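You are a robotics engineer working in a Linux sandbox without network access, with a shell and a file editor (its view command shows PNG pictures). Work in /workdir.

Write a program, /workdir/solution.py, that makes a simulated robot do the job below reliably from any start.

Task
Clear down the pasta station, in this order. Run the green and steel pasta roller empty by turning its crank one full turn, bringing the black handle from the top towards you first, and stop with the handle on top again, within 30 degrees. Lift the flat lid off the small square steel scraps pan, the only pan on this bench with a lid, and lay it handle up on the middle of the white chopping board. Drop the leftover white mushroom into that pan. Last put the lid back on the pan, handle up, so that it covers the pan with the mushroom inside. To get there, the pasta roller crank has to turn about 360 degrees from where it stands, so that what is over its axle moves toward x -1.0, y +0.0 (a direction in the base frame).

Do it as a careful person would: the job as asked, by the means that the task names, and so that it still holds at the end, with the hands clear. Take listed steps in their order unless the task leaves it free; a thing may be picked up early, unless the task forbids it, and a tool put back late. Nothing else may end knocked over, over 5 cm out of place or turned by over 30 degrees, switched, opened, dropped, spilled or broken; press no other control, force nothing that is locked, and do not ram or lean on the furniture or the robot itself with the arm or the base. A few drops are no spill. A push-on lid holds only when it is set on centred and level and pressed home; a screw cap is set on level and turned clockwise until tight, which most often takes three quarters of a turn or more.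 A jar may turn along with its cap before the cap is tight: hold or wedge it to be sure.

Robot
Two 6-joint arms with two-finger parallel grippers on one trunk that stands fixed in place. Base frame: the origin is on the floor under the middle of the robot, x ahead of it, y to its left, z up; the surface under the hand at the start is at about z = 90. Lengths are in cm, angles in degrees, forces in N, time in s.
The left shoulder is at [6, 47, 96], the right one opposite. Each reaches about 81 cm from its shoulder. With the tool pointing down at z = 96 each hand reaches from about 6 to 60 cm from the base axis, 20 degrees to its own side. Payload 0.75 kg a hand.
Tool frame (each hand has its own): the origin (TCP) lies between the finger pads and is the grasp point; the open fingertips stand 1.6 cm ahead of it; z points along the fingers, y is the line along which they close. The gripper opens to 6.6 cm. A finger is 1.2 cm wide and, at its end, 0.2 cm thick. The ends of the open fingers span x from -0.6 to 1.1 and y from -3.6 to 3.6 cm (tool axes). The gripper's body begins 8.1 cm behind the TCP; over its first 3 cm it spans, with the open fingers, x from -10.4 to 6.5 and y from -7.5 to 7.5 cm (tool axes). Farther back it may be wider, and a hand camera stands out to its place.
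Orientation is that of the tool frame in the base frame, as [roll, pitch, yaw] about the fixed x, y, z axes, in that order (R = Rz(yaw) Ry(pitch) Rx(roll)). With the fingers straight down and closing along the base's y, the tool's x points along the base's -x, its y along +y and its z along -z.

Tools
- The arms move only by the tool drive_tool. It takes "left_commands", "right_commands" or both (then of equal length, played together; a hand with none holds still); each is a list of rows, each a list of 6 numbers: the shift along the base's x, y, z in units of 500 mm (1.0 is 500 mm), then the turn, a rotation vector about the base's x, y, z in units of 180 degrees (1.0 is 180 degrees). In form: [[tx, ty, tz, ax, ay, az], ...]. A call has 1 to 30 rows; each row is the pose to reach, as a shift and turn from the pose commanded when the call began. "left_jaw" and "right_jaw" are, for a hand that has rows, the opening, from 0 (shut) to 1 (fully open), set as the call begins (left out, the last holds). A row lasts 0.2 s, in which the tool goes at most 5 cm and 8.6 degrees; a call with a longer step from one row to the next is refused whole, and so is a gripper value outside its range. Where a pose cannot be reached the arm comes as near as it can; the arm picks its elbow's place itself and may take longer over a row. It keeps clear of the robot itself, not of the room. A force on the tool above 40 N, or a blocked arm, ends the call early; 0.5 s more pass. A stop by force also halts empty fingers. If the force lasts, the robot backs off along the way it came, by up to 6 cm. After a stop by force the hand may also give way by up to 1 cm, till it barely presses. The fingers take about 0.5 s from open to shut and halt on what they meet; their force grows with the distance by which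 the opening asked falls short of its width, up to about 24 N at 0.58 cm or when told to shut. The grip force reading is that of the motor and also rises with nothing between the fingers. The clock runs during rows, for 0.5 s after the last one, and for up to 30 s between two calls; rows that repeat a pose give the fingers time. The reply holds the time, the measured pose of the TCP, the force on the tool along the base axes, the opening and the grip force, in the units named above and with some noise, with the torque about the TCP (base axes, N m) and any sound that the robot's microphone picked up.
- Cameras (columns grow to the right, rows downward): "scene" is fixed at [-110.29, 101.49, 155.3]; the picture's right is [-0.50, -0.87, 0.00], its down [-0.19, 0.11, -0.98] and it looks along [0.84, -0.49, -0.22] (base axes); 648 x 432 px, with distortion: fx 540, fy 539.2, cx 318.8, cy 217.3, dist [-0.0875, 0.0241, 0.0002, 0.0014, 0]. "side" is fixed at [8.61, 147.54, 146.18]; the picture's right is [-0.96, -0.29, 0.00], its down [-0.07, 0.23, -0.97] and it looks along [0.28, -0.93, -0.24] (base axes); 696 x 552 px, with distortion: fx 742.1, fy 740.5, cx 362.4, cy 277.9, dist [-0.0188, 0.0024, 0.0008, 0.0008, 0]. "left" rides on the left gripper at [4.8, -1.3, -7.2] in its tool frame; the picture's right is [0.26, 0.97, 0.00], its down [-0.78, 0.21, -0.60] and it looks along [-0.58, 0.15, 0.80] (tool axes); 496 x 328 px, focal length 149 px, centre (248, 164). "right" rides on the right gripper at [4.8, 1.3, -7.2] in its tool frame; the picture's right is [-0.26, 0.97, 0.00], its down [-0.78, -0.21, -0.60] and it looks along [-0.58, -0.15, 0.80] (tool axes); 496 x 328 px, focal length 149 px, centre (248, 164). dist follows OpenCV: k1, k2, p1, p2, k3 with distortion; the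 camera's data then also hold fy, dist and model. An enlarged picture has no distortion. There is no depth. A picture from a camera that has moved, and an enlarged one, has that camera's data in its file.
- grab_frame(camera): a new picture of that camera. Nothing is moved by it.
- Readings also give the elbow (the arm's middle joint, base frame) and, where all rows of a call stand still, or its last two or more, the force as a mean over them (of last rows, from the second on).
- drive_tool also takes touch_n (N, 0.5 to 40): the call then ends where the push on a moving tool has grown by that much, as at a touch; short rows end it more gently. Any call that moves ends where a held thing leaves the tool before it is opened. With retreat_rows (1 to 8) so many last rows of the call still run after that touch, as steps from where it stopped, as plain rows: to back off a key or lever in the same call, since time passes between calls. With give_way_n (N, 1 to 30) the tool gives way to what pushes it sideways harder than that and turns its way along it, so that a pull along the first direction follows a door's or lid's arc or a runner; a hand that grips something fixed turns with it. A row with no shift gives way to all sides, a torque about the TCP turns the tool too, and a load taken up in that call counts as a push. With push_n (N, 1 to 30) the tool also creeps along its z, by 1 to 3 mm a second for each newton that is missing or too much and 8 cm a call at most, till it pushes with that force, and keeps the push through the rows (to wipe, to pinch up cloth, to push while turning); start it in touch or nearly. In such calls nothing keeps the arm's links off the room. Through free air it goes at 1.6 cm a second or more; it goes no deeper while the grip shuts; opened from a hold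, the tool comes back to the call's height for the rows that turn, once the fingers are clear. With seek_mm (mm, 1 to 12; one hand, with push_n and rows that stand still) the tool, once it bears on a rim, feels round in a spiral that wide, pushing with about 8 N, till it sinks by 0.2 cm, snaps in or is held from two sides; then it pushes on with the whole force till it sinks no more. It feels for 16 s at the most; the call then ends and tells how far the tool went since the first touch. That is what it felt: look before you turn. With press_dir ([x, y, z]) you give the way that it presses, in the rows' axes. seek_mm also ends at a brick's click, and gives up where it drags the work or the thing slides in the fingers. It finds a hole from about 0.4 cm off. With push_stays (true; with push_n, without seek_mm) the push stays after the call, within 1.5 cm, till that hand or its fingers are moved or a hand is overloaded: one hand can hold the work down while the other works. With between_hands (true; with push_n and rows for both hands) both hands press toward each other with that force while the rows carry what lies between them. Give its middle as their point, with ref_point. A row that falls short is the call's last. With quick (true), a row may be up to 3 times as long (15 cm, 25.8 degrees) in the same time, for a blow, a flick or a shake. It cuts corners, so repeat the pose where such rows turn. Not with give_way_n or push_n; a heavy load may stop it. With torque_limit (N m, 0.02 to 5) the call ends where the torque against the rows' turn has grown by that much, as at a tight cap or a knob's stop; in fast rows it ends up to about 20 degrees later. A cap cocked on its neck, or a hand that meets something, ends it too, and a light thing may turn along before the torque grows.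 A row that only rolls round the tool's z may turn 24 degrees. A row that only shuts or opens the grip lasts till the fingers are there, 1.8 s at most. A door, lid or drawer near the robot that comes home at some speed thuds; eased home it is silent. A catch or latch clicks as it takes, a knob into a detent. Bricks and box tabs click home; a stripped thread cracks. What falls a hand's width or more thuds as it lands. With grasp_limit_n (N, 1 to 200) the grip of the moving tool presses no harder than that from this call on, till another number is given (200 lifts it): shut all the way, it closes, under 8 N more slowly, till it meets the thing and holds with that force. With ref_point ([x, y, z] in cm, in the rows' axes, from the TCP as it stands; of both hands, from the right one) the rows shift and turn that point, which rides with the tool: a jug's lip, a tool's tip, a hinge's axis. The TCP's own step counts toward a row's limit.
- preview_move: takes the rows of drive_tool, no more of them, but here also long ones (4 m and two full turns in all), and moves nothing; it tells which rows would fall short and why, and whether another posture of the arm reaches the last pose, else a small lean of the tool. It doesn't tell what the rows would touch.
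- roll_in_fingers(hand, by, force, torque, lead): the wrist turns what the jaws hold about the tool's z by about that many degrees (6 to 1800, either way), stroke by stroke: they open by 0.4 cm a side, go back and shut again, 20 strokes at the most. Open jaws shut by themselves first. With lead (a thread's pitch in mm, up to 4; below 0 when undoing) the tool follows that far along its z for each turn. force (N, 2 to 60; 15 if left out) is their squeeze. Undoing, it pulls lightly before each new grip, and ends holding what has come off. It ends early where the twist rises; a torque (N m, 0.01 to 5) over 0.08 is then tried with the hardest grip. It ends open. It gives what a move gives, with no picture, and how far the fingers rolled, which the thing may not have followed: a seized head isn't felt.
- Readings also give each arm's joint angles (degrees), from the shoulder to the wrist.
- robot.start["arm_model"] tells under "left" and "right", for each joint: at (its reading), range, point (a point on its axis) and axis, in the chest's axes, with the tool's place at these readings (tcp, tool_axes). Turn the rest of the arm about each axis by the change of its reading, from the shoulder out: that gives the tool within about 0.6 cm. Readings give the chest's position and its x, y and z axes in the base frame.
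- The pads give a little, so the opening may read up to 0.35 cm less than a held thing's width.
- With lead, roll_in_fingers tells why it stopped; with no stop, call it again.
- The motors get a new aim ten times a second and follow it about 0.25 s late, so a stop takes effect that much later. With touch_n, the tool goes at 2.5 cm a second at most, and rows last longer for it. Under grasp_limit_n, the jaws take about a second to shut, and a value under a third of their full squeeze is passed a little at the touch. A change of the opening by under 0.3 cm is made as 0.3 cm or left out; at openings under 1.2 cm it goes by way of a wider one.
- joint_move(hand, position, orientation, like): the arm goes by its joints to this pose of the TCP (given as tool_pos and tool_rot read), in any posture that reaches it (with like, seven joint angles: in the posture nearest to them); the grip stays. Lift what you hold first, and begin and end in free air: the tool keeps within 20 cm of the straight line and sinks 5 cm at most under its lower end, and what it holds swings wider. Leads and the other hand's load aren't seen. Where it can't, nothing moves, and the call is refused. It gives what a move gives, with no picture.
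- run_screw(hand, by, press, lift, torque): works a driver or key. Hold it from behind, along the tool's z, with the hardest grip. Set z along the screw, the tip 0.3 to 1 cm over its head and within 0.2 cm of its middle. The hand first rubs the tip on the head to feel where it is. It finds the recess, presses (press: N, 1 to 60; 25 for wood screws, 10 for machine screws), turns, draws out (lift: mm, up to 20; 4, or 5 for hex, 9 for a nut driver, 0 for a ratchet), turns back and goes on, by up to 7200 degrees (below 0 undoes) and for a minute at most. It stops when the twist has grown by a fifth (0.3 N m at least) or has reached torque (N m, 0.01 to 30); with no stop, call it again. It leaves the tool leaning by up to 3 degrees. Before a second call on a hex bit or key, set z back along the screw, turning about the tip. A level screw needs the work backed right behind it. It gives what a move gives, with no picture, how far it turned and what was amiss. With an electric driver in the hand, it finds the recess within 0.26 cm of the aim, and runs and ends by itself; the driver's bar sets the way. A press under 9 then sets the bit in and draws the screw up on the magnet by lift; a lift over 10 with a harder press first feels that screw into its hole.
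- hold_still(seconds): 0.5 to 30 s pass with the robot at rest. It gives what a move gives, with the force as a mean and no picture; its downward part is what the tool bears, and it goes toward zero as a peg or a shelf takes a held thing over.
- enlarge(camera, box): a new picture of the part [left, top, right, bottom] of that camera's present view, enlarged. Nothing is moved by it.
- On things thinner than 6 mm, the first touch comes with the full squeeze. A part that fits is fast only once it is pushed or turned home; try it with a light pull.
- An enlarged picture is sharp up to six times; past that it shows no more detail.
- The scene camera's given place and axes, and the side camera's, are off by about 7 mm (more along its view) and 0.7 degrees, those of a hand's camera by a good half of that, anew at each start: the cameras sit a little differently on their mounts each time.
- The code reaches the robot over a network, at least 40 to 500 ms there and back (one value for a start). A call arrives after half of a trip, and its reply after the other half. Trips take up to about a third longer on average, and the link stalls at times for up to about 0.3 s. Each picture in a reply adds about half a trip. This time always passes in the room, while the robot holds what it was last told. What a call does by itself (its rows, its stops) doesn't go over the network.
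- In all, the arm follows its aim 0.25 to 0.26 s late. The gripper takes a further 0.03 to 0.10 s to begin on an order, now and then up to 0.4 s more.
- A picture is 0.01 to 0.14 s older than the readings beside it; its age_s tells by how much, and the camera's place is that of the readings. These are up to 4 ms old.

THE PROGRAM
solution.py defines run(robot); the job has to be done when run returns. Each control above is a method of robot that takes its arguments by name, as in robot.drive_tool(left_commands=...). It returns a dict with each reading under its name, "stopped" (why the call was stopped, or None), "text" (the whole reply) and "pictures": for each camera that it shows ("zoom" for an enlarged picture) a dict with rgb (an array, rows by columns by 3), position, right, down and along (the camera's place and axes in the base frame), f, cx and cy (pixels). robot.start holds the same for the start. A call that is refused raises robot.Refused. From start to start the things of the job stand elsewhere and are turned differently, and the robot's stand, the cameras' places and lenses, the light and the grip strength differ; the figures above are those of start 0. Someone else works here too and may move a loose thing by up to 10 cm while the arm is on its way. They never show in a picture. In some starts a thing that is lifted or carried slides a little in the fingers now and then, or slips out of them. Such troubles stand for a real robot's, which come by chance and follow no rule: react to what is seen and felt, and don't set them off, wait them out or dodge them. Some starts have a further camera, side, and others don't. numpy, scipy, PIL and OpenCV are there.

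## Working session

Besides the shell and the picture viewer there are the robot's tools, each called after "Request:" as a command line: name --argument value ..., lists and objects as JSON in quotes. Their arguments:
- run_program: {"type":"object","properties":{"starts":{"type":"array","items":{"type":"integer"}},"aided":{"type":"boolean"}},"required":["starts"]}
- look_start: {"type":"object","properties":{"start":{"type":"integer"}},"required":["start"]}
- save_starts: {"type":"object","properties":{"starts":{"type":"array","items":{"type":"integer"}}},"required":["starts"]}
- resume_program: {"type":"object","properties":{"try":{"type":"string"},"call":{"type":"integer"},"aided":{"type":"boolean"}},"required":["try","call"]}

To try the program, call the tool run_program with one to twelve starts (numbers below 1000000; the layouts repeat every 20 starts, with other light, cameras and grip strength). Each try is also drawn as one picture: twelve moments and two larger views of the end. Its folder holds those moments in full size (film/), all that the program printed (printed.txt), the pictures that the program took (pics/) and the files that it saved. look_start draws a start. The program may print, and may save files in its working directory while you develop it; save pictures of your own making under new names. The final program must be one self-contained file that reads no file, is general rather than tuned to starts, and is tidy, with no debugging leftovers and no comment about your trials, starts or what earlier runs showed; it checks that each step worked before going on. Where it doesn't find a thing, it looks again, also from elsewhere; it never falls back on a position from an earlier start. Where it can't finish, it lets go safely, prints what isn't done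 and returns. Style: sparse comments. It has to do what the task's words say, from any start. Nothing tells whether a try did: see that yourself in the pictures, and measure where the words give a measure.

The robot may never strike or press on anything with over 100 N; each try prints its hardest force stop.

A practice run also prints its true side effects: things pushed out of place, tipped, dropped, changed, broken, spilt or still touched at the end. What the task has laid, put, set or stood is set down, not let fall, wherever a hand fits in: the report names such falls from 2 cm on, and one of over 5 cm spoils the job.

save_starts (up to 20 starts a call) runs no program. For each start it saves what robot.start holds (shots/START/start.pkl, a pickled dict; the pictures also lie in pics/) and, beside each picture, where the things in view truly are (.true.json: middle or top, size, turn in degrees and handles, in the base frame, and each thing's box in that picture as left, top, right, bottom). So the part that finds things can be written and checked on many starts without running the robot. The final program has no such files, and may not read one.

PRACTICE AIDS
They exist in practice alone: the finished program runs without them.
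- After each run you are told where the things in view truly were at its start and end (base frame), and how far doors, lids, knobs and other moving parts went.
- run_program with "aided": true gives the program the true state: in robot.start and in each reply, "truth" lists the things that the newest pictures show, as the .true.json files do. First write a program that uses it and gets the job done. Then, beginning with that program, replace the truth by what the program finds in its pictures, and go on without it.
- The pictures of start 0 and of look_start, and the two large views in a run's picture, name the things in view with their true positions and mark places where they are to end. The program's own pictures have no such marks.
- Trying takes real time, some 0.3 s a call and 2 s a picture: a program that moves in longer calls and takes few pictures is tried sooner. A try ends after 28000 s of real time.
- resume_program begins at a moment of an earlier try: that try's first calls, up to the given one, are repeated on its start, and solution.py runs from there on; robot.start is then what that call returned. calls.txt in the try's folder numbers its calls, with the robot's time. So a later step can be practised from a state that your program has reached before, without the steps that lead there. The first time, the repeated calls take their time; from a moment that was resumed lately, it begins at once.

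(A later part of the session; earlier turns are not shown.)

```bash
cd /workdir; cat > tools_truth.py <<'E'
import json,glob,pickle
def truth(s):
    out={}
    for f in sorted(glob.glob(f'shots/{s}/pics/*.true.json')):
        for t in json.load(open(f))['things']:
            out.setdefault(t['name'],t)
    return out
E
python3 -c "
from tools_truth import *
import numpy as np
for s in range(20):
    T=truth(s); d=pickle.load(open(f'shots/{s}/start.pkl','rb'))
    print('---',s,list(d['pictures']), d['left_tool_pos'],d['left_tool_rot'],d['right_tool_pos'],d['right_tool_rot'], d['chest position'])
    for n in ['pasta roller crank','front pasta roll','sixth-size lid','sixth-size pan','mushroom','white prep board']:
        t=T.get(n)
        if t: print('  ',n,{k:v for k,v in t.items() if k not in('name','box','moves','shut_open','tilt')})
    print('   others',[(n,t['centre']) for n,t in T.items() if n not in ['pasta roller crank','front pasta roll','sixth-size lid','sixth-size pan','mushroom','white prep board']])
    for c in ('scene','side'):
        if c in d['pictures']: p=d['pictures'][c]; print('   ',c,p['position'],p['along'],p['f'],p['rgb'].shape)
"
```

```text
--- 0 ['scene', 'right', 'left', 'side'] [20.25, 70.05, 120.89] [-178.6, -1.0, -179.9] [30.02, -47.04, 115.77] [179.9, -0.4, 179.7] [0.0, -0.01, 96.0]
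   pasta roller crank {'centre': [58.5, 36.9, 108.9], 'handles': [[58.5, 35.5, 110.9]], 'axis': [0.0, -1.0, 0.0], 'pivot': [58.5, 41.0, 101.5], 'now': 0.0}
   front pasta roll {'centre': [54.3, 52.0, 101.5], 'axis': [0.0, -1.0, 0.0], 'pivot': [54.3, 63.0, 101.5], 'now': 0.0}
   sixth-size lid {'centre': [48.0, 9.0, 98.1], 'size': [17.4, 16.0, 3.2], 'yaw': 0.0, 'foot_top_z': [96.5, 99.6], 'handles': [[48.0, 9.0, 99.1]]}
   sixth-size pan {'centre': [48.0, 9.0, 93.2], 'size': [16.0, 14.6, 6.5], 'yaw': 0.0, 'foot_top_z': [90.0, 96.5]}
   mushroom {'centre': [50.7, 24.7, 91.5], 'size': [4.5, 4.2, 3.1], 'yaw': 58.0, 'foot_top_z': [90.0, 93.1]}
   white prep board {'centre': [46.0, -20.0, 90.6], 'size': [36.0, 26.0, 1.2], 'yaw': 90.0, 'foot_top_z': [90.0, 91.2]}
   others [('pizza base', [44.0, -50.0, 90.3]), ('ramekin of garlic oil', [37.0, -68.0, 92.0]), ('measuring jug', [43.0, -80.0, 97.2]), ('washed lettuce heart', [67.2, -46.0, 92.4]), ('third-size pan', [67.0, -55.0, 93.2])]
    scene [-110.29  101.49  155.3 ] [ 0.8446 -0.4887 -0.2187] 540.0 (432, 648, 3)
    side [  8.61 147.54 146.18] [ 0.28   -0.93   -0.2382] 742.1 (552, 696, 3)
--- 1 ['scene', 'right', 'left', 'side'] [21.93, 68.94, 120.84] [-178.9, -1.0, -179.9] [30.03, -47.03, 115.8] [-179.9, -0.3, -179.9] [-0.0, -0.01, 96.01]
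   pasta roller crank {'centre': [58.5, 31.9, 108.9], 'handles': [[58.5, 30.5, 110.9]], 'axis': [0.0, -1.0, 0.0], 'pivot': [58.5, 36.0, 101.5], 'now': 0.0}
   front pasta roll {'centre': [54.3, 47.0, 101.5], 'axis': [0.0, -1.0, 0.0], 'pivot': [54.3, 58.0, 101.5], 'now': 0.0}
   sixth-size lid {'centre': [48.0, 4.0, 98.1], 'size': [17.4, 16.0, 3.2], 'yaw': 0.0, 'foot_top_z': [96.5, 99.6], 'handles': [[48.0, 4.0, 99.1]]}
   sixth-size pan {'centre': [48.0, 4.0, 93.2], 'size': [16.0, 14.6, 6.5], 'yaw': 0.0, 'foot_top_z': [90.0, 96.5]}
   mushroom {'centre': [33.3, 22.3, 91.5], 'size': [4.5, 4.2, 3.1], 'yaw': 82.0, 'foot_top_z': [90.0, 93.1]}
   white prep board {'centre': [46.0, -25.0, 90.6], 'size': [36.0, 26.0, 1.2], 'yaw': 90.0, 'foot_top_z': [90.0, 91.2]}
   others [('pizza base', [44.0, -55.0, 90.3]), ('ramekin of garlic oil', [37.0, -73.0, 92.0]), ('washed lettuce heart', [67.2, -51.0, 92.4])]
    scene [ 86.86  96.83 151.33] [-0.583  -0.7099 -0.3951] 508.9 (432, 648, 3)
    side [  77.58 -120.8   141.39] [-0.2837  0.9186 -0.275 ] 742.1 (552, 696, 3)
--- 2 ['scene', 'right', 'left', 'side'] [28.76, 30.45, 121.58] [179.6, -0.4, 180.0] [30.02, -47.03, 115.73] [179.9, -0.4, 179.8] [-0.01, -0.01, 96.0]
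   pasta roller crank {'centre': [63.5, 41.9, 108.9], 'handles': [[63.5, 40.5, 110.9]], 'axis': [0.0, -1.0, 0.0], 'pivot': [63.5, 46.0, 101.5], 'now': 0.0}
   sixth-size lid {'centre': [53.0, 14.0, 98.1], 'size': [17.4, 16.0, 3.2], 'yaw': 0.0, 'foot_top_z': [96.5, 99.6], 'handles': [[53.0, 14.0, 99.1]]}
   sixth-size pan {'centre': [53.0, 14.0, 93.2], 'size': [16.0, 14.6, 6.5], 'yaw': 0.0, 'foot_top_z': [90.0, 96.5]}
   mushroom {'centre': [38.1, 25.5, 91.5], 'size': [4.5, 4.2, 3.1], 'yaw': 107.0, 'foot_top_z': [90.0, 93.1]}
   white prep board {'centre': [51.0, -15.0, 90.6], 'size': [36.0, 26.0, 1.2], 'yaw': 90.0, 'foot_top_z': [90.0, 91.2]}
   others [('ramekin of garlic oil', [42.0, -63.0, 92.0]), ('pizza base', [49.0, -45.0, 90.3]), ('measuring jug', [48.0, -75.0, 97.2])]
    scene [  3.81  85.69 142.49] [ 0.5765 -0.735  -0.3571] 540.0 (432, 648, 3)
    side [  50.88 -133.27  152.62] [-0.0029  0.9485 -0.3168] 742.1 (552, 696, 3)
--- 3 ['scene', 'right', 'left', 'side'] [20.24, 70.01, 120.93] [-178.7, -0.8, 179.9] [30.04, -47.03, 115.77] [-179.9, -0.4, -179.9] [0.01, -0.01, 95.99]
   pasta roller crank {'centre': [58.5, 36.9, 108.9], 'handles': [[58.5, 35.5, 110.9]], 'axis': [0.0, -1.0, 0.0], 'pivot': [58.5, 41.0, 101.5], 'now': 0.0}
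   front pasta roll {'centre': [54.3, 52.0, 101.5], 'axis': [0.0, -1.0, 0.0], 'pivot': [54.3, 63.0, 101.5], 'now': 0.0}
   sixth-size lid {'centre': [48.0, 9.0, 98.1], 'size': [17.4, 16.0, 3.2], 'yaw': 0.0, 'foot_top_z': [96.5, 99.6], 'handles': [[48.0, 9.0, 99.1]]}
   sixth-size pan {'centre': [48.0, 9.0, 93.2], 'size': [16.0, 14.6, 6.5], 'yaw': 0.0, 'foot_top_z': [90.0, 96.5]}
   mushroom {'centre': [32.4, 21.0, 91.5], 'size': [4.5, 4.2, 3.1], 'yaw': 85.0, 'foot_top_z': [90.0, 93.1]}
   white prep board {'centre': [46.0, -20.0, 90.6], 'size': [36.0, 26.0, 1.2], 'yaw': 90.0, 'foot_top_z': [90.0, 91.2]}
   others [('pizza base', [44.0, -50.0, 90.3]), ('ramekin of garlic oil', [37.0, -68.0, 92.0]), ('measuring jug', [43.0, -80.0, 97.2]), ('washed lettuce heart', [67.2, -46.0, 92.4]), ('third-size pan', [67.0, -55.0, 93.2])]
    scene [-64.04  78.75 180.27] [ 0.7529 -0.4553 -0.4752] 540.0 (432, 648, 3)
    side [ 43.7  113.8  137.53] [-0.0533 -0.9702 -0.2363] 668.1 (552, 696, 3)
--- 4 ['scene', 'right', 'left', 'side'] [17.38, 71.55, 120.87] [-178.8, -0.6, -179.9] [29.99, -47.1, 115.77] [-179.9, -0.4, 180.0] [-0.01, -0.01, 95.99]
   pasta roller crank {'centre': [68.5, 46.9, 108.9], 'handles': [[68.5, 45.5, 110.9]], 'axis': [0.0, -1.0, 0.0], 'pivot': [68.5, 51.0, 101.5], 'now': 0.0}
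   sixth-size lid {'centre': [58.0, 19.0, 98.1], 'size': [17.4, 16.0, 3.2], 'yaw': 0.0, 'foot_top_z': [96.5, 99.6], 'handles': [[58.0, 19.0, 99.1]]}
   sixth-size pan {'centre': [58.0, 19.0, 93.2], 'size': [16.0, 14.6, 6.5], 'yaw': 0.0, 'foot_top_z': [90.0, 96.5]}
   mushroom {'centre': [55.2, 41.4, 91.5], 'size': [4.5, 4.2, 3.1], 'yaw': 96.0, 'foot_top_z': [90.0, 93.1]}
   white prep board {'centre': [56.0, -10.0, 90.6], 'size': [36.0, 26.0, 1.2], 'yaw': 90.0, 'foot_top_z': [90.0, 91.2]}
   others [('ramekin of garlic oil', [47.0, -58.0, 92.0]), ('pizza base', [54.0, -40.0, 90.3]), ('measuring jug', [53.0, -70.0, 97.2])]
    scene [ 11.97 108.4  158.76] [ 0.4269 -0.7778 -0.4614] 540.0 (432, 648, 3)
    side [-82.93  71.27 143.98] [ 0.8999 -0.3837 -0.2073] 651.6 (552, 696, 3)
--- 5 ['scene', 'right', 'left', 'side'] [19.47, 70.58, 120.81] [-178.6, -0.9, -179.8] [30.05, -47.0, 115.77] [179.9, -0.4, -179.9] [-0.03, -0.01, 95.98]
   pasta roller crank {'centre': [58.5, 36.9, 108.9], 'handles': [[58.5, 35.5, 110.9]], 'axis': [0.0, -1.0, 0.0], 'pivot': [58.5, 41.0, 101.5], 'now': 0.0}
   front pasta roll {'centre': [54.3, 52.0, 101.5], 'axis': [0.0, -1.0, 0.0], 'pivot': [54.3, 63.0, 101.5], 'now': 0.0}
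   sixth-size lid {'centre': [48.0, 9.0, 98.1], 'size': [17.4, 16.0, 3.2], 'yaw': 0.0, 'foot_top_z': [96.5, 99.6], 'handles': [[48.0, 9.0, 99.1]]}
   sixth-size pan {'centre': [48.0, 9.0, 93.2], 'size': [16.0, 14.6, 6.5], 'yaw': 0.0, 'foot_top_z': [90.0, 96.5]}
   mushroom {'centre': [47.0, 38.2, 91.5], 'size': [4.5, 4.2, 3.1], 'yaw': 107.0, 'foot_top_z': [90.0, 93.1]}
   white prep board {'centre': [46.0, -20.0, 90.6], 'size': [36.0, 26.0, 1.2], 'yaw': 90.0, 'foot_top_z': [90.0, 91.2]}
   others [('pizza base', [44.0, -50.0, 90.3]), ('ramekin of garlic oil', [37.0, -68.0, 92.0]), ('measuring jug', [43.0, -80.0, 97.2]), ('washed lettuce heart', [67.2, -46.0, 92.4]), ('third-size pan', [67.0, -55.0, 93.2])]
    scene [ 30.22 111.19 152.77] [ 0.1449 -0.89   -0.4323] 540.0 (432, 648, 3)
    side [144.93  26.36 152.8 ] [-0.9124 -0.1043 -0.3959] 590.8 (552, 696, 3)
--- 6 ['scene', 'right', 'left', 'side'] [21.88, 68.93, 120.85] [-178.9, -1.0, -179.9] [30.03, -47.04, 115.74] [-180.0, -0.4, 179.7] [-0.0, 0.0, 96.01]
   pasta roller crank {'centre': [58.5, 31.9, 108.9], 'handles': [[58.5, 30.5, 110.9]], 'axis': [0.0, -1.0, 0.0], 'pivot': [58.5, 36.0, 101.5], 'now': 0.0}
   front pasta roll {'centre': [54.3, 47.0, 101.5], 'axis': [0.0, -1.0, 0.0], 'pivot': [54.3, 58.0, 101.5], 'now': 0.0}
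   sixth-size lid {'centre': [48.0, 4.0, 98.1], 'size': [17.4, 16.0, 3.2], 'yaw': 0.0, 'foot_top_z': [96.5, 99.6], 'handles': [[48.0, 4.0, 99.1]]}
   sixth-size pan {'centre': [48.0, 4.0, 93.2], 'size': [16.0, 14.6, 6.5], 'yaw': 0.0, 'foot_top_z': [90.0, 96.5]}
   mushroom {'centre': [47.0, 25.1, 91.5], 'size': [4.5, 4.2, 3.1], 'yaw': 43.0, 'foot_top_z': [90.0, 93.1]}
   white prep board {'centre': [46.0, -25.0, 90.6], 'size': [36.0, 26.0, 1.2], 'yaw': 90.0, 'foot_top_z': [90.0, 91.2]}
   others [('pizza base', [44.0, -55.0, 90.3]), ('ramekin of garlic oil', [37.0, -73.0, 92.0]), ('washed lettuce heart', [67.2, -51.0, 92.4])]
    scene [ 27.93 111.87 144.82] [ 0.1837 -0.931  -0.3153] 540.0 (432, 648, 3)
    side [-69.17  91.16 136.78] [ 0.8169 -0.5542 -0.1597] 742.1 (552, 696, 3)
--- 7 ['scene', 'right', 'left', 'side'] [30.36, 28.84, 121.54] [179.7, -0.5, 179.9] [30.0, -47.05, 115.8] [-180.0, -0.4, -179.9] [0.01, -0.02, 96.0]
   pasta roller crank {'centre': [58.5, 36.9, 108.9], 'handles': [[58.5, 35.5, 110.9]], 'axis': [0.0, -1.0, 0.0], 'pivot': [58.5, 41.0, 101.5], 'now': 0.0}
   front pasta roll {'centre': [54.3, 52.0, 101.5], 'axis': [0.0, -1.0, 0.0], 'pivot': [54.3, 63.0, 101.5], 'now': 0.0}
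   sixth-size lid {'centre': [48.0, 9.0, 98.1], 'size': [17.4, 16.0, 3.2], 'yaw': 0.0, 'foot_top_z': [96.5, 99.6], 'handles': [[48.0, 9.0, 99.1]]}
   sixth-size pan {'centre': [48.0, 9.0, 93.2], 'size': [16.0, 14.6, 6.5], 'yaw': 0.0, 'foot_top_z': [90.0, 96.5]}
   mushroom {'centre': [55.0, 23.6, 91.5], 'size': [4.5, 4.2, 3.1], 'yaw': -91.0, 'foot_top_z': [90.0, 93.1]}
   white prep board {'centre': [46.0, -20.0, 90.6], 'size': [36.0, 26.0, 1.2], 'yaw': 90.0, 'foot_top_z': [90.0, 91.2]}
   others [('pizza base', [44.0, -50.0, 90.3]), ('ramekin of garlic oil', [37.0, -68.0, 92.0]), ('measuring jug', [43.0, -80.0, 97.2]), ('back pasta roll', [58.5, 52.0, 101.5]), ('washed lettuce heart', [67.2, -46.0, 92.4]), ('third-size pan', [67.0, -55.0, 93.2])]
    scene [  6.53 119.06 132.21] [ 0.3677 -0.9154 -0.1636] 540.0 (432, 648, 3)
    side [ 89.82  80.03 127.17] [-0.5827 -0.7973 -0.1571] 628.0 (552, 696, 3)
--- 8 ['scene', 'right', 'left', 'side'] [19.1, 70.73, 120.96] [-178.5, -0.8, -179.9] [30.06, -47.03, 115.81] [-179.9, -0.3, -179.9] [-0.01, -0.0, 96.01]
   pasta roller crank {'centre': [63.5, 41.9, 108.9], 'handles': [[63.5, 40.5, 110.9]], 'axis': [0.0, -1.0, 0.0], 'pivot': [63.5, 46.0, 101.5], 'now': 0.0}
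   sixth-size lid {'centre': [53.0, 14.0, 98.1], 'size': [17.4, 16.0, 3.2], 'yaw': 0.0, 'foot_top_z': [96.5, 99.6], 'handles': [[53.0, 14.0, 99.1]]}
   sixth-size pan {'centre': [53.0, 14.0, 93.2], 'size': [16.0, 14.6, 6.5], 'yaw': 0.0, 'foot_top_z': [90.0, 96.5]}
   mushroom {'centre': [58.1, 28.1, 91.5], 'size': [4.5, 4.2, 3.1], 'yaw': -59.0, 'foot_top_z': [90.0, 93.1]}
   white prep board {'centre': [51.0, -15.0, 90.6], 'size': [36.0, 26.0, 1.2], 'yaw': 90.0, 'foot_top_z': [90.0, 91.2]}
   others [('ramekin of garlic oil', [42.0, -63.0, 92.0]), ('pizza base', [49.0, -45.0, 90.3]), ('measuring jug', [48.0, -75.0, 97.2])]
    scene [ 41.05 111.56 157.64] [ 0.0311 -0.8736 -0.4856] 540.0 (432, 648, 3)
    side [ 92.21 -79.56 154.27] [-0.4905  0.7538 -0.4373] 578.0 (552, 696, 3)
--- 9 ['scene', 'right', 'left', 'side'] [19.98, 70.2, 120.91] [-178.6, -0.8, 180.0] [30.01, -47.01, 115.76] [179.9, -0.5, 179.8] [-0.0, 0.01, 95.99]
   pasta roller crank {'centre': [58.5, 36.9, 108.9], 'handles': [[58.5, 35.5, 110.9]], 'axis': [0.0, -1.0, 0.0], 'pivot': [58.5, 41.0, 101.5], 'now': 0.0}
   front pasta roll {'centre': [54.3, 52.0, 101.5], 'axis': [0.0, -1.0, 0.0], 'pivot': [54.3, 63.0, 101.5], 'now': 0.0}
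   sixth-size lid {'centre': [48.0, 9.0, 98.1], 'size': [17.4, 16.0, 3.2], 'yaw': 0.0, 'foot_top_z': [96.5, 99.6], 'handles': [[48.0, 9.0, 99.1]]}
   sixth-size pan {'centre': [48.0, 9.0, 93.2], 'size': [16.0, 14.6, 6.5], 'yaw': 0.0, 'foot_top_z': [90.0, 96.5]}
   mushroom {'centre': [47.7, 29.2, 91.5], 'size': [4.5, 4.2, 3.1], 'yaw': -168.0, 'foot_top_z': [90.0, 93.1]}
   white prep board {'centre': [46.0, -20.0, 90.6], 'size': [36.0, 26.0, 1.2], 'yaw': 90.0, 'foot_top_z': [90.0, 91.2]}
   others [('pizza base', [44.0, -50.0, 90.3]), ('ramekin of garlic oil', [37.0, -68.0, 92.0]), ('measuring jug', [43.0, -80.0, 97.2]), ('washed lettuce heart', [67.2, -46.0, 92.4]), ('third-size pan', [67.0, -55.0, 93.2])]
    scene [ 45.18 118.34 135.82] [-0.0845 -0.9699 -0.2285] 540.0 (432, 648, 3)
    side [ 44.73 -94.98 135.74] [ 0.0061  0.9457 -0.325 ] 636.9 (552, 696, 3)
--- 10 ['scene', 'right', 'left', 'side'] [20.05, 70.19, 120.82] [-178.7, -0.9, 180.0] [30.07, -47.05, 115.78] [-179.9, -0.4, -179.9] [0.01, -0.01, 96.0]
   pasta roller crank {'centre': [58.5, 36.9, 108.9], 'handles': [[58.5, 35.5, 110.9]], 'axis': [0.0, -1.0, 0.0], 'pivot': [58.5, 41.0, 101.5], 'now': 0.0}
   front pasta roll {'centre': [54.3, 52.0, 101.5], 'axis': [0.0, -1.0, 0.0], 'pivot': [54.3, 63.0, 101.5], 'now': 0.0}
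   sixth-size lid {'centre': [48.0, 9.0, 98.1], 'size': [17.4, 16.0, 3.2], 'yaw': 0.0, 'foot_top_z': [96.5, 99.6], 'handles': [[48.0, 9.0, 99.1]]}
   sixth-size pan {'centre': [48.0, 9.0, 93.2], 'size': [16.0, 14.6, 6.5], 'yaw': 0.0, 'foot_top_z': [90.0, 96.5]}
   mushroom {'centre': [52.0, 29.5, 91.5], 'size': [4.5, 4.2, 3.1], 'yaw': -35.0, 'foot_top_z': [90.0, 93.1]}
   white prep board {'centre': [46.0, -20.0, 90.6], 'size': [36.0, 26.0, 1.2], 'yaw': 90.0, 'foot_top_z': [90.0, 91.2]}
   others [('pizza base', [44.0, -50.0, 90.3]), ('ramekin of garlic oil', [37.0, -68.0, 92.0]), ('measuring jug', [43.0, -80.0, 97.2]), ('washed lettuce heart', [67.2, -46.0, 92.4]), ('third-size pan', [67.0, -55.0, 93.2])]
    scene [ 18.62 112.35 142.13] [ 0.3128 -0.9047 -0.2892] 540.0 (432, 648, 3)
    side [-107.33  100.17  162.2 ] [ 0.8327 -0.4869 -0.2637] 742.1 (552, 696, 3)
--- 11 ['scene', 'right', 'left', 'side'] [19.85, 70.31, 120.84] [-178.6, -0.9, -180.0] [30.0, -47.02, 115.74] [179.9, -0.5, 180.0] [-0.01, 0.0, 96.01]
   pasta roller crank {'centre': [58.5, 36.9, 108.9], 'handles': [[58.5, 35.5, 110.9]], 'axis': [0.0, -1.0, 0.0], 'pivot': [58.5, 41.0, 101.5], 'now': 0.0}
   front pasta roll {'centre': [54.3, 52.0, 101.5], 'axis': [0.0, -1.0, 0.0], 'pivot': [54.3, 63.0, 101.5], 'now': 0.0}
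   sixth-size lid {'centre': [48.0, 9.0, 98.1], 'size': [17.4, 16.0, 3.2], 'yaw': 0.0, 'foot_top_z': [96.5, 99.6], 'handles': [[48.0, 9.0, 99.1]]}
   sixth-size pan {'centre': [48.0, 9.0, 93.2], 'size': [16.0, 14.6, 6.5], 'yaw': 0.0, 'foot_top_z': [90.0, 96.5]}
   mushroom {'centre': [42.4, 30.3, 91.5], 'size': [4.5, 4.2, 3.1], 'yaw': 1.0, 'foot_top_z': [90.0, 93.1]}
   white prep board {'centre': [46.0, -20.0, 90.6], 'size': [36.0, 26.0, 1.2], 'yaw': 90.0, 'foot_top_z': [90.0, 91.2]}
   others [('pizza base', [44.0, -50.0, 90.3]), ('ramekin of garlic oil', [37.0, -68.0, 92.0]), ('measuring jug', [43.0, -80.0, 97.2]), ('washed lettuce heart', [67.2, -46.0, 92.4]), ('third-size pan', [67.0, -55.0, 93.2])]
    scene [ 26.1  108.89 155.18] [ 0.2319 -0.8699 -0.4354] 540.0 (432, 648, 3)
    side [116.46 -99.12 168.15] [-0.5529  0.7143 -0.4291] 742.1 (552, 696, 3)
--- 12 ['scene', 'right', 'left', 'side'] [19.24, 70.63, 121.18] [-178.5, -0.8, -180.0] [30.02, -46.99, 115.75] [179.9, -0.5, 179.9] [-0.0, -0.01, 96.0]
   pasta roller crank {'centre': [63.5, 41.9, 108.9], 'handles': [[63.5, 40.5, 110.9]], 'axis': [0.0, -1.0, 0.0], 'pivot': [63.5, 46.0, 101.5], 'now': 0.0}
   sixth-size lid {'centre': [53.0, 14.0, 98.1], 'size': [17.4, 16.0, 3.2], 'yaw': 0.0, 'foot_top_z': [96.5, 99.6], 'handles': [[53.0, 14.0, 99.1]]}
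   sixth-size pan {'centre': [53.0, 14.0, 93.2], 'size': [16.0, 14.6, 6.5], 'yaw': 0.0, 'foot_top_z': [90.0, 96.5]}
   mushroom {'centre': [39.6, 18.9, 91.5], 'size': [4.5, 4.2, 3.1], 'yaw': -127.0, 'foot_top_z': [90.0, 93.1]}
   white prep board {'centre': [51.0, -15.0, 90.6], 'size': [36.0, 26.0, 1.2], 'yaw': 90.0, 'foot_top_z': [90.0, 91.2]}
   others [('ramekin of garlic oil', [42.0, -63.0, 92.0]), ('pizza base', [49.0, -45.0, 90.3]), ('measuring jug', [48.0, -75.0, 97.2])]
    scene [ 33.72 116.54 143.87] [ 0.2195 -0.9311 -0.2914] 540.0 (432, 648, 3)
    side [147.51  23.78 151.6 ] [-0.9137 -0.0827 -0.3979] 590.4 (552, 696, 3)
--- 13 ['scene', 'right', 'left', 'side'] [28.28, 36.8, 121.62] [179.8, -0.4, 180.0] [30.02, -47.01, 115.74] [-179.9, -0.5, -180.0] [0.0, -0.02, 95.99]
   pasta roller crank {'centre': [58.5, 46.9, 108.9], 'handles': [[58.5, 45.5, 110.9]], 'axis': [0.0, -1.0, 0.0], 'pivot': [58.5, 51.0, 101.5], 'now': 0.0}
   front pasta roll {'centre': [54.3, 62.0, 101.5], 'axis': [0.0, -1.0, 0.0], 'pivot': [54.3, 73.0, 101.5], 'now': 0.0}
   sixth-size lid {'centre': [48.0, 19.0, 98.1], 'size': [17.4, 16.0, 3.2], 'yaw': 0.0, 'foot_top_z': [96.5, 99.6], 'handles': [[48.0, 19.0, 99.1]]}
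   sixth-size pan {'centre': [48.0, 19.0, 93.2], 'size': [16.0, 14.6, 6.5], 'yaw': 0.0, 'foot_top_z': [90.0, 96.5]}
   mushroom {'centre': [41.5, 36.7, 91.5], 'size': [4.5, 4.2, 3.1], 'yaw': -103.0, 'foot_top_z': [90.0, 93.1]}
   white prep board {'centre': [46.0, -10.0, 90.6], 'size': [36.0, 26.0, 1.2], 'yaw': 90.0, 'foot_top_z': [90.0, 91.2]}
   others [('ramekin of garlic oil', [37.0, -58.0, 92.0]), ('pizza base', [44.0, -40.0, 90.3]), ('measuring jug', [43.0, -70.0, 97.2]), ('washed lettuce heart', [67.3, -45.1, 92.4]), ('back pasta roll', [58.5, 62.0, 101.5]), ('third-size pan', [67.0, -45.0, 93.2])]
    scene [ -1.58  86.69 135.32] [ 0.6059 -0.7414 -0.2884] 516.8 (432, 648, 3)
    side [ 72.99  94.61 135.46] [-0.3303 -0.8974 -0.2925] 695.9 (552, 696, 3)
--- 14 ['scene', 'right', 'left', 'side'] [30.04, 46.99, 115.79] [179.9, -0.3, -180.0] [30.01, -47.02, 115.76] [179.9, -0.5, 179.7] [0.0, -0.02, 96.0]
   pasta roller crank {'centre': [58.5, 31.9, 108.9], 'handles': [[58.5, 30.5, 110.9]], 'axis': [0.0, -1.0, 0.0], 'pivot': [58.5, 36.0, 101.5], 'now': 0.0}
   front pasta roll {'centre': [54.3, 47.0, 101.5], 'axis': [0.0, -1.0, 0.0], 'pivot': [54.3, 58.0, 101.5], 'now': 0.0}
   sixth-size lid {'centre': [48.0, 4.0, 98.1], 'size': [17.4, 16.0, 3.2], 'yaw': 0.0, 'foot_top_z': [96.5, 99.6], 'handles': [[48.0, 4.0, 99.1]]}
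   sixth-size pan {'centre': [48.0, 4.0, 93.2], 'size': [16.0, 14.6, 6.5], 'yaw': 0.0, 'foot_top_z': [90.0, 96.5]}
   mushroom {'centre': [50.8, 20.2, 91.5], 'size': [4.5, 4.2, 3.1], 'yaw': 48.0, 'foot_top_z': [90.0, 93.1]}
   white prep board {'centre': [46.0, -25.0, 90.6], 'size': [36.0, 26.0, 1.2], 'yaw': 90.0, 'foot_top_z': [90.0, 91.2]}
   others [('pizza base', [44.0, -55.0, 90.3]), ('back pasta roll', [58.5, 47.0, 101.5]), ('ramekin of garlic oil', [37.0, -73.0, 92.0]), ('washed lettuce heart', [67.2, -51.0, 92.4]), ('measuring jug', [43.0, -85.0, 97.2])]
    scene [-24.44  52.51 147.58] [ 0.7457 -0.5535 -0.3709] 528.9 (432, 648, 3)
    side [ -6.14 -69.71 149.99] [ 0.5316  0.6895 -0.4919] 515.4 (552, 696, 3)
--- 15 ['scene', 'right', 'left', 'side'] [19.6, 70.46, 120.82] [-178.7, -0.9, -179.8] [30.01, -46.94, 115.72] [179.9, -0.5, 179.9] [0.01, 0.01, 96.0]
   pasta roller crank {'centre': [58.5, 36.9, 108.9], 'handles': [[58.5, 35.5, 110.9]], 'axis': [0.0, -1.0, 0.0], 'pivot': [58.5, 41.0, 101.5], 'now': 0.0}
   front pasta roll {'centre': [54.3, 52.0, 101.5], 'axis': [0.0, -1.0, 0.0], 'pivot': [54.3, 63.0, 101.5], 'now': 0.0}
   sixth-size lid {'centre': [48.0, 9.0, 98.1], 'size': [17.4, 16.0, 3.2], 'yaw': 0.0, 'foot_top_z': [96.5, 99.6], 'handles': [[48.0, 9.0, 99.1]]}
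   sixth-size pan {'centre': [48.0, 9.0, 93.2], 'size': [16.0, 14.6, 6.5], 'yaw': 0.0, 'foot_top_z': [90.0, 96.5]}
   mushroom {'centre': [41.2, 33.9, 91.5], 'size': [4.5, 4.2, 3.1], 'yaw': 145.0, 'foot_top_z': [90.0, 93.1]}
   white prep board {'centre': [46.0, -20.0, 90.6], 'size': [36.0, 26.0, 1.2], 'yaw': 90.0, 'foot_top_z': [90.0, 91.2]}
   others [('pizza base', [44.0, -50.0, 90.3]), ('ramekin of garlic oil', [37.0, -68.0, 92.0]), ('measuring jug', [43.0, -80.0, 97.2]), ('washed lettuce heart', [67.2, -46.0, 92.4]), ('third-size pan', [67.0, -55.0, 93.2])]
    scene [-71.99  87.47 148.62] [ 0.8178 -0.5137 -0.2593] 540.0 (432, 648, 3)
    side [ 22.64 113.95 139.94] [ 0.2429 -0.9273 -0.285 ] 742.1 (552, 696, 3)
--- 16 ['scene', 'right', 'left', 'side'] [19.74, 70.35, 120.72] [-178.7, -0.9, 180.0] [29.97, -46.96, 115.79] [179.9, -0.4, 179.9] [-0.01, -0.0, 95.99]
   pasta roller crank {'centre': [58.5, 36.9, 108.9], 'handles': [[58.5, 35.5, 110.9]], 'axis': [0.0, -1.0, 0.0], 'pivot': [58.5, 41.0, 101.5], 'now': 0.0}
   front pasta roll {'centre': [54.3, 52.0, 101.5], 'axis': [0.0, -1.0, 0.0], 'pivot': [54.3, 63.0, 101.5], 'now': 0.0}
   sixth-size lid {'centre': [48.0, 9.0, 98.1], 'size': [17.4, 16.0, 3.2], 'yaw': 0.0, 'foot_top_z': [96.5, 99.6], 'handles': [[48.0, 9.0, 99.1]]}
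   sixth-size pan {'centre': [48.0, 9.0, 93.2], 'size': [16.0, 14.6, 6.5], 'yaw': 0.0, 'foot_top_z': [90.0, 96.5]}
   mushroom {'centre': [35.5, 29.4, 91.5], 'size': [4.5, 4.2, 3.1], 'yaw': -173.0, 'foot_top_z': [90.0, 93.1]}
   white prep board {'centre': [46.0, -20.0, 90.6], 'size': [36.0, 26.0, 1.2], 'yaw': 90.0, 'foot_top_z': [90.0, 91.2]}
   others [('pizza base', [44.0, -50.0, 90.3]), ('ramekin of garlic oil', [37.0, -68.0, 92.0]), ('measuring jug', [43.0, -80.0, 97.2]), ('washed lettuce heart', [67.2, -46.0, 92.4]), ('third-size pan', [67.0, -55.0, 93.2])]
    scene [ 98.89  96.55 143.39] [-0.7045 -0.6392 -0.3084] 540.0 (432, 648, 3)
    side [ 22.05 112.61 143.39] [ 0.219  -0.9238 -0.3139] 742.1 (552, 696, 3)
--- 17 ['scene', 'right', 'left', 'side'] [27.03, 32.0, 121.52] [179.6, -0.4, 180.0] [30.05, -47.07, 115.79] [-179.9, -0.4, 179.8] [0.01, 0.02, 96.0]
   pasta roller crank {'centre': [58.5, 41.9, 108.9], 'handles': [[58.5, 40.5, 110.9]], 'axis': [0.0, -1.0, 0.0], 'pivot': [58.5, 46.0, 101.5], 'now': 0.0}
   front pasta roll {'centre': [54.3, 57.0, 101.5], 'axis': [0.0, -1.0, 0.0], 'pivot': [54.3, 68.0, 101.5], 'now': 0.0}
   sixth-size lid {'centre': [48.0, 14.0, 98.1], 'size': [17.4, 16.0, 3.2], 'yaw': 0.0, 'foot_top_z': [96.5, 99.6], 'handles': [[48.0, 14.0, 99.1]]}
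   sixth-size pan {'centre': [48.0, 14.0, 93.2], 'size': [16.0, 14.6, 6.5], 'yaw': 0.0, 'foot_top_z': [90.0, 96.5]}
   mushroom {'centre': [30.7, 29.6, 91.5], 'size': [4.5, 4.2, 3.1], 'yaw': -117.0, 'foot_top_z': [90.0, 93.1]}
   white prep board {'centre': [46.0, -15.0, 90.6], 'size': [36.0, 26.0, 1.2], 'yaw': 90.0, 'foot_top_z': [90.0, 91.2]}
   others [('pizza base', [44.0, -45.0, 90.3]), ('ramekin of garlic oil', [37.0, -63.0, 92.0]), ('measuring jug', [43.0, -75.0, 97.2]), ('washed lettuce heart', [67.3, -50.1, 92.4]), ('third-size pan', [67.0, -50.0, 93.2]), ('back pasta roll', [58.5, 57.0, 101.5])]
    scene [  13.56 -109.99  194.53] [ 0.1355  0.7931 -0.5939] 540.0 (432, 648, 3)
    side [ 35.66  92.7  150.17] [ 0.1128 -0.8664 -0.4864] 560.3 (552, 696, 3)
--- 18 ['scene', 'right', 'left', 'side'] [18.25, 71.23, 120.94] [-178.5, -0.6, -179.9] [30.0, -47.0, 115.79] [-180.0, -0.4, 179.8] [0.01, 0.0, 96.0]
   pasta roller crank {'centre': [63.5, 41.9, 108.9], 'handles': [[63.5, 40.5, 110.9]], 'axis': [0.0, -1.0, 0.0], 'pivot': [63.5, 46.0, 101.5], 'now': 0.0}
   sixth-size lid {'centre': [53.0, 14.0, 98.1], 'size': [17.4, 16.0, 3.2], 'yaw': 0.0, 'foot_top_z': [96.5, 99.6], 'handles': [[53.0, 14.0, 99.1]]}
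   sixth-size pan {'centre': [53.0, 14.0, 93.2], 'size': [16.0, 14.6, 6.5], 'yaw': 0.0, 'foot_top_z': [90.0, 96.5]}
   mushroom {'centre': [44.7, 39.7, 91.5], 'size': [4.5, 4.2, 3.1], 'yaw': 83.0, 'foot_top_z': [90.0, 93.1]}
   white prep board {'centre': [51.0, -15.0, 90.6], 'size': [36.0, 26.0, 1.2], 'yaw': 90.0, 'foot_top_z': [90.0, 91.2]}
   others [('ramekin of garlic oil', [42.0, -63.0, 92.0]), ('pizza base', [49.0, -45.0, 90.3]), ('measuring jug', [48.0, -75.0, 97.2])]
    scene [ 32.35 -93.79 140.88] [ 0.1086  0.9299 -0.3513] 477.3 (432, 648, 3)
    side [-77.77  84.76 136.81] [ 0.8591 -0.4815 -0.1737] 705.8 (552, 696, 3)
--- 19 ['scene', 'right', 'left', 'side'] [27.5, 31.62, 121.58] [179.7, -0.4, -180.0] [30.03, -47.02, 115.73] [-179.9, -0.4, 179.8] [-0.01, 0.01, 95.99]
   pasta roller crank {'centre': [58.5, 41.9, 108.9], 'handles': [[58.5, 40.5, 110.9]], 'axis': [0.0, -1.0, 0.0], 'pivot': [58.5, 46.0, 101.5], 'now': 0.0}
   front pasta roll {'centre': [54.3, 57.0, 101.5], 'axis': [0.0, -1.0, 0.0], 'pivot': [54.3, 68.0, 101.5], 'now': 0.0}
   sixth-size lid {'centre': [48.0, 14.0, 98.1], 'size': [17.4, 16.0, 3.2], 'yaw': 0.0, 'foot_top_z': [96.5, 99.6], 'handles': [[48.0, 14.0, 99.1]]}
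   sixth-size pan {'centre': [48.0, 14.0, 93.2], 'size': [16.0, 14.6, 6.5], 'yaw': 0.0, 'foot_top_z': [90.0, 96.5]}
   mushroom {'centre': [41.5, 40.7, 91.5], 'size': [4.5, 4.2, 3.1], 'yaw': 76.0, 'foot_top_z': [90.0, 93.1]}
   white prep board {'centre': [46.0, -15.0, 90.6], 'size': [36.0, 26.0, 1.2], 'yaw': 90.0, 'foot_top_z': [90.0, 91.2]}
   others [('pizza base', [44.0, -45.0, 90.3]), ('ramekin of garlic oil', [37.0, -63.0, 92.0]), ('measuring jug', [43.0, -75.0, 97.2]), ('washed lettuce heart', [67.3, -50.1, 92.4]), ('third-size pan', [67.0, -50.0, 93.2]), ('back pasta roll', [58.5, 57.0, 101.5])]
    scene [ 36.34  88.93 151.58] [ 0.1577 -0.814  -0.5591] 501.7 (432, 648, 3)
    side [ 88.01 -85.17 143.22] [-0.4848  0.8086 -0.3334] 632.2 (552, 696, 3)
```

```bash
cd /workdir; mkdir -p my; python3 -c "
import pickle,cv2,numpy as np
for cam in ('scene','side'):
  for g in range(4):
    ims=[]
    for s in range(g*5,g*5+6):
        d=pickle.load(open(f'shots/{s%20}/start.pkl','rb'))
        im=cv2.resize(d['pictures'][cam]['rgb'][:,:,::-1].copy(),(648,432 if cam=='scene' else 514))
        cv2.putText(im,str(s),(10,30),0,1,(0,0,255),2)
        ims.append(im)
    cv2.imwrite(f'my/{cam}_{g}.png',np.vstack([np.hstack(ims[:3]),np.hstack(ims[3:])]))
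"
```

```text
(no output)
```

View /workdir/my/scene_0.png

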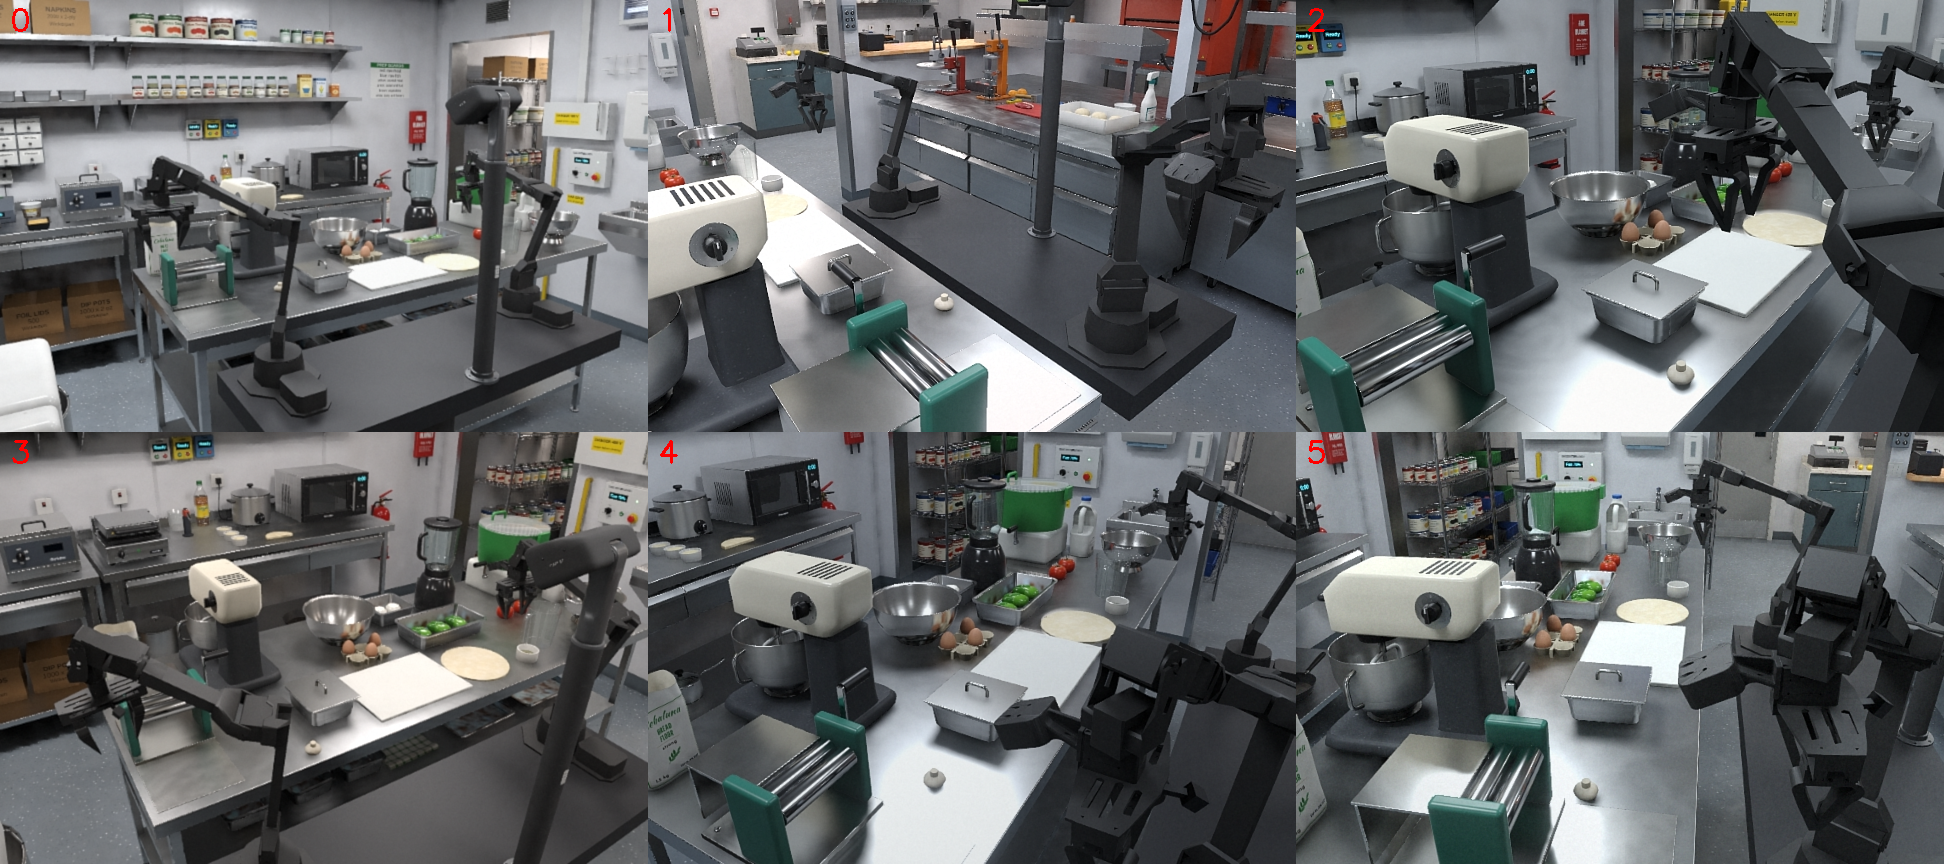

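View /workdir/my/scene_2.png

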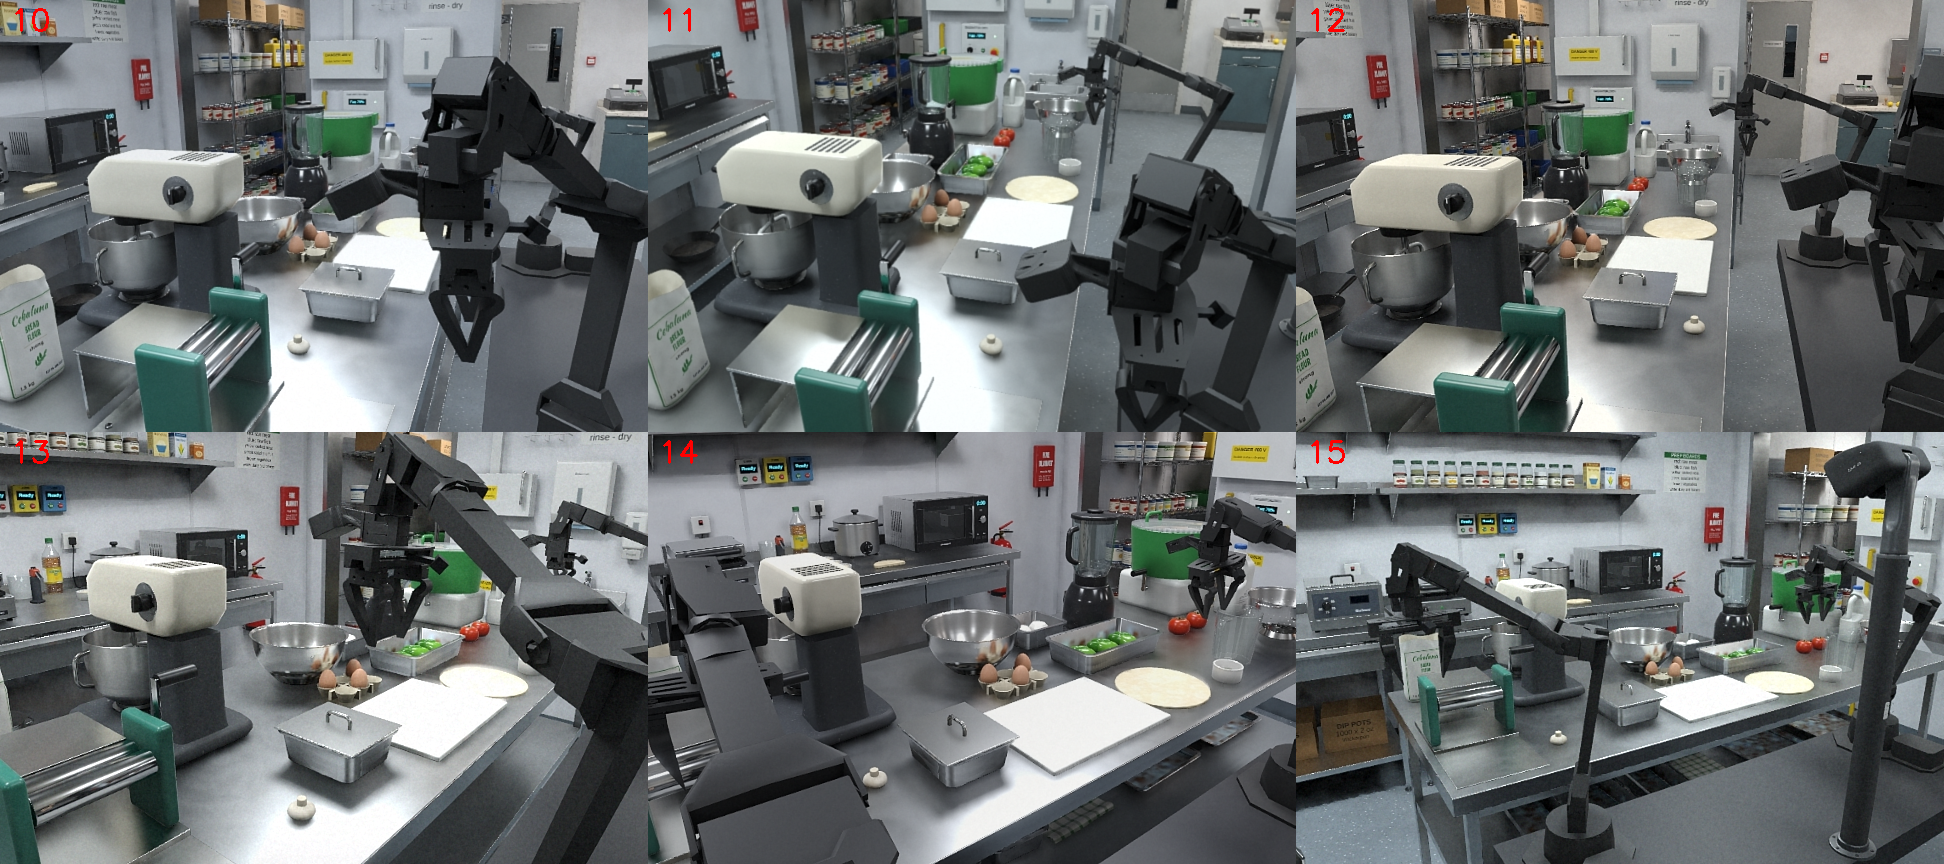

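```bash
cd /workdir; cat > solution.py <<'E'
import numpy as np, pickle, cv2
def proj(p,X):
    d=np.asarray(X,float)-p['position']
    z=d@p['along']; 
    return np.array([p['cx']+p['f']*(d@p['right'])/z, p['cy']+p['f']*(d@p['down'])/z]),z
def run(robot):
    s=robot.start
    print(type(s), [m for m in dir(robot) if not m.startswith('_')])
    T={t['name']:t for t in s['truth']} if isinstance(s['truth'],list) else s['truth']
    print(s['truth'])
    out=[]
    for cam in ('scene','side'):
        p=s['pictures'][cam]
        for name,r in (('pasta roller crank',22),('sixth-size lid',14),('mushroom',6)):
            c=np.array(T[name]['centre'],float)
            if 'crank' in name: c=c+[0,5,-6]
            uv,z=proj(p,c); h=r*p['f']/z
            H,W=p['rgb'].shape[:2]
            box=[max(0,uv[0]-h),max(0,uv[1]-h*.8),min(W,uv[0]+h),min(H,uv[1]+h*.8)]
            try:
                r=robot.enlarge(camera=cam,box=[int(b) for b in box])
            except robot.Refused as e:
                print('refused',e); continue
            z=r['pictures']['zoom']
            print(cam,name,box,{k:(v if k!='rgb' else v.shape) for k,v in z.items()}, list(r))
            out.append((cam,name,z))
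    r=robot.drive_tool(left_commands=[[0,0,0.02,0,0,0]])
    print(r['text'],list(r),list(r['pictures']))
    r=robot.preview_move(left_commands=[[1,0,0.02,0,0,0]])
    print(r)
    r=robot.grab_frame(camera='left')
    print(r['text'],list(r),list(r['pictures']))
    r=robot.enlarge(camera='left',box=[0,0,496,328])
    z=r['pictures']['zoom'];print({k:(v if k!='rgb' else v.shape) for k,v in z.items()})
    r=robot.enlarge(camera='left',box=[124,82,372,246])
    z=r['pictures']['zoom'];print({k:(v if k!='rgb' else v.shape) for k,v in z.items()})
    r=robot.enlarge(camera='left',box=[0,0,200,200])
    z=r['pictures']['zoom'];print({k:(v if k!='rgb' else v.shape) for k,v in z.items()})
    pickle.dump(out,open('zooms.pkl','wb'))
E
```

```text
(no output)
```

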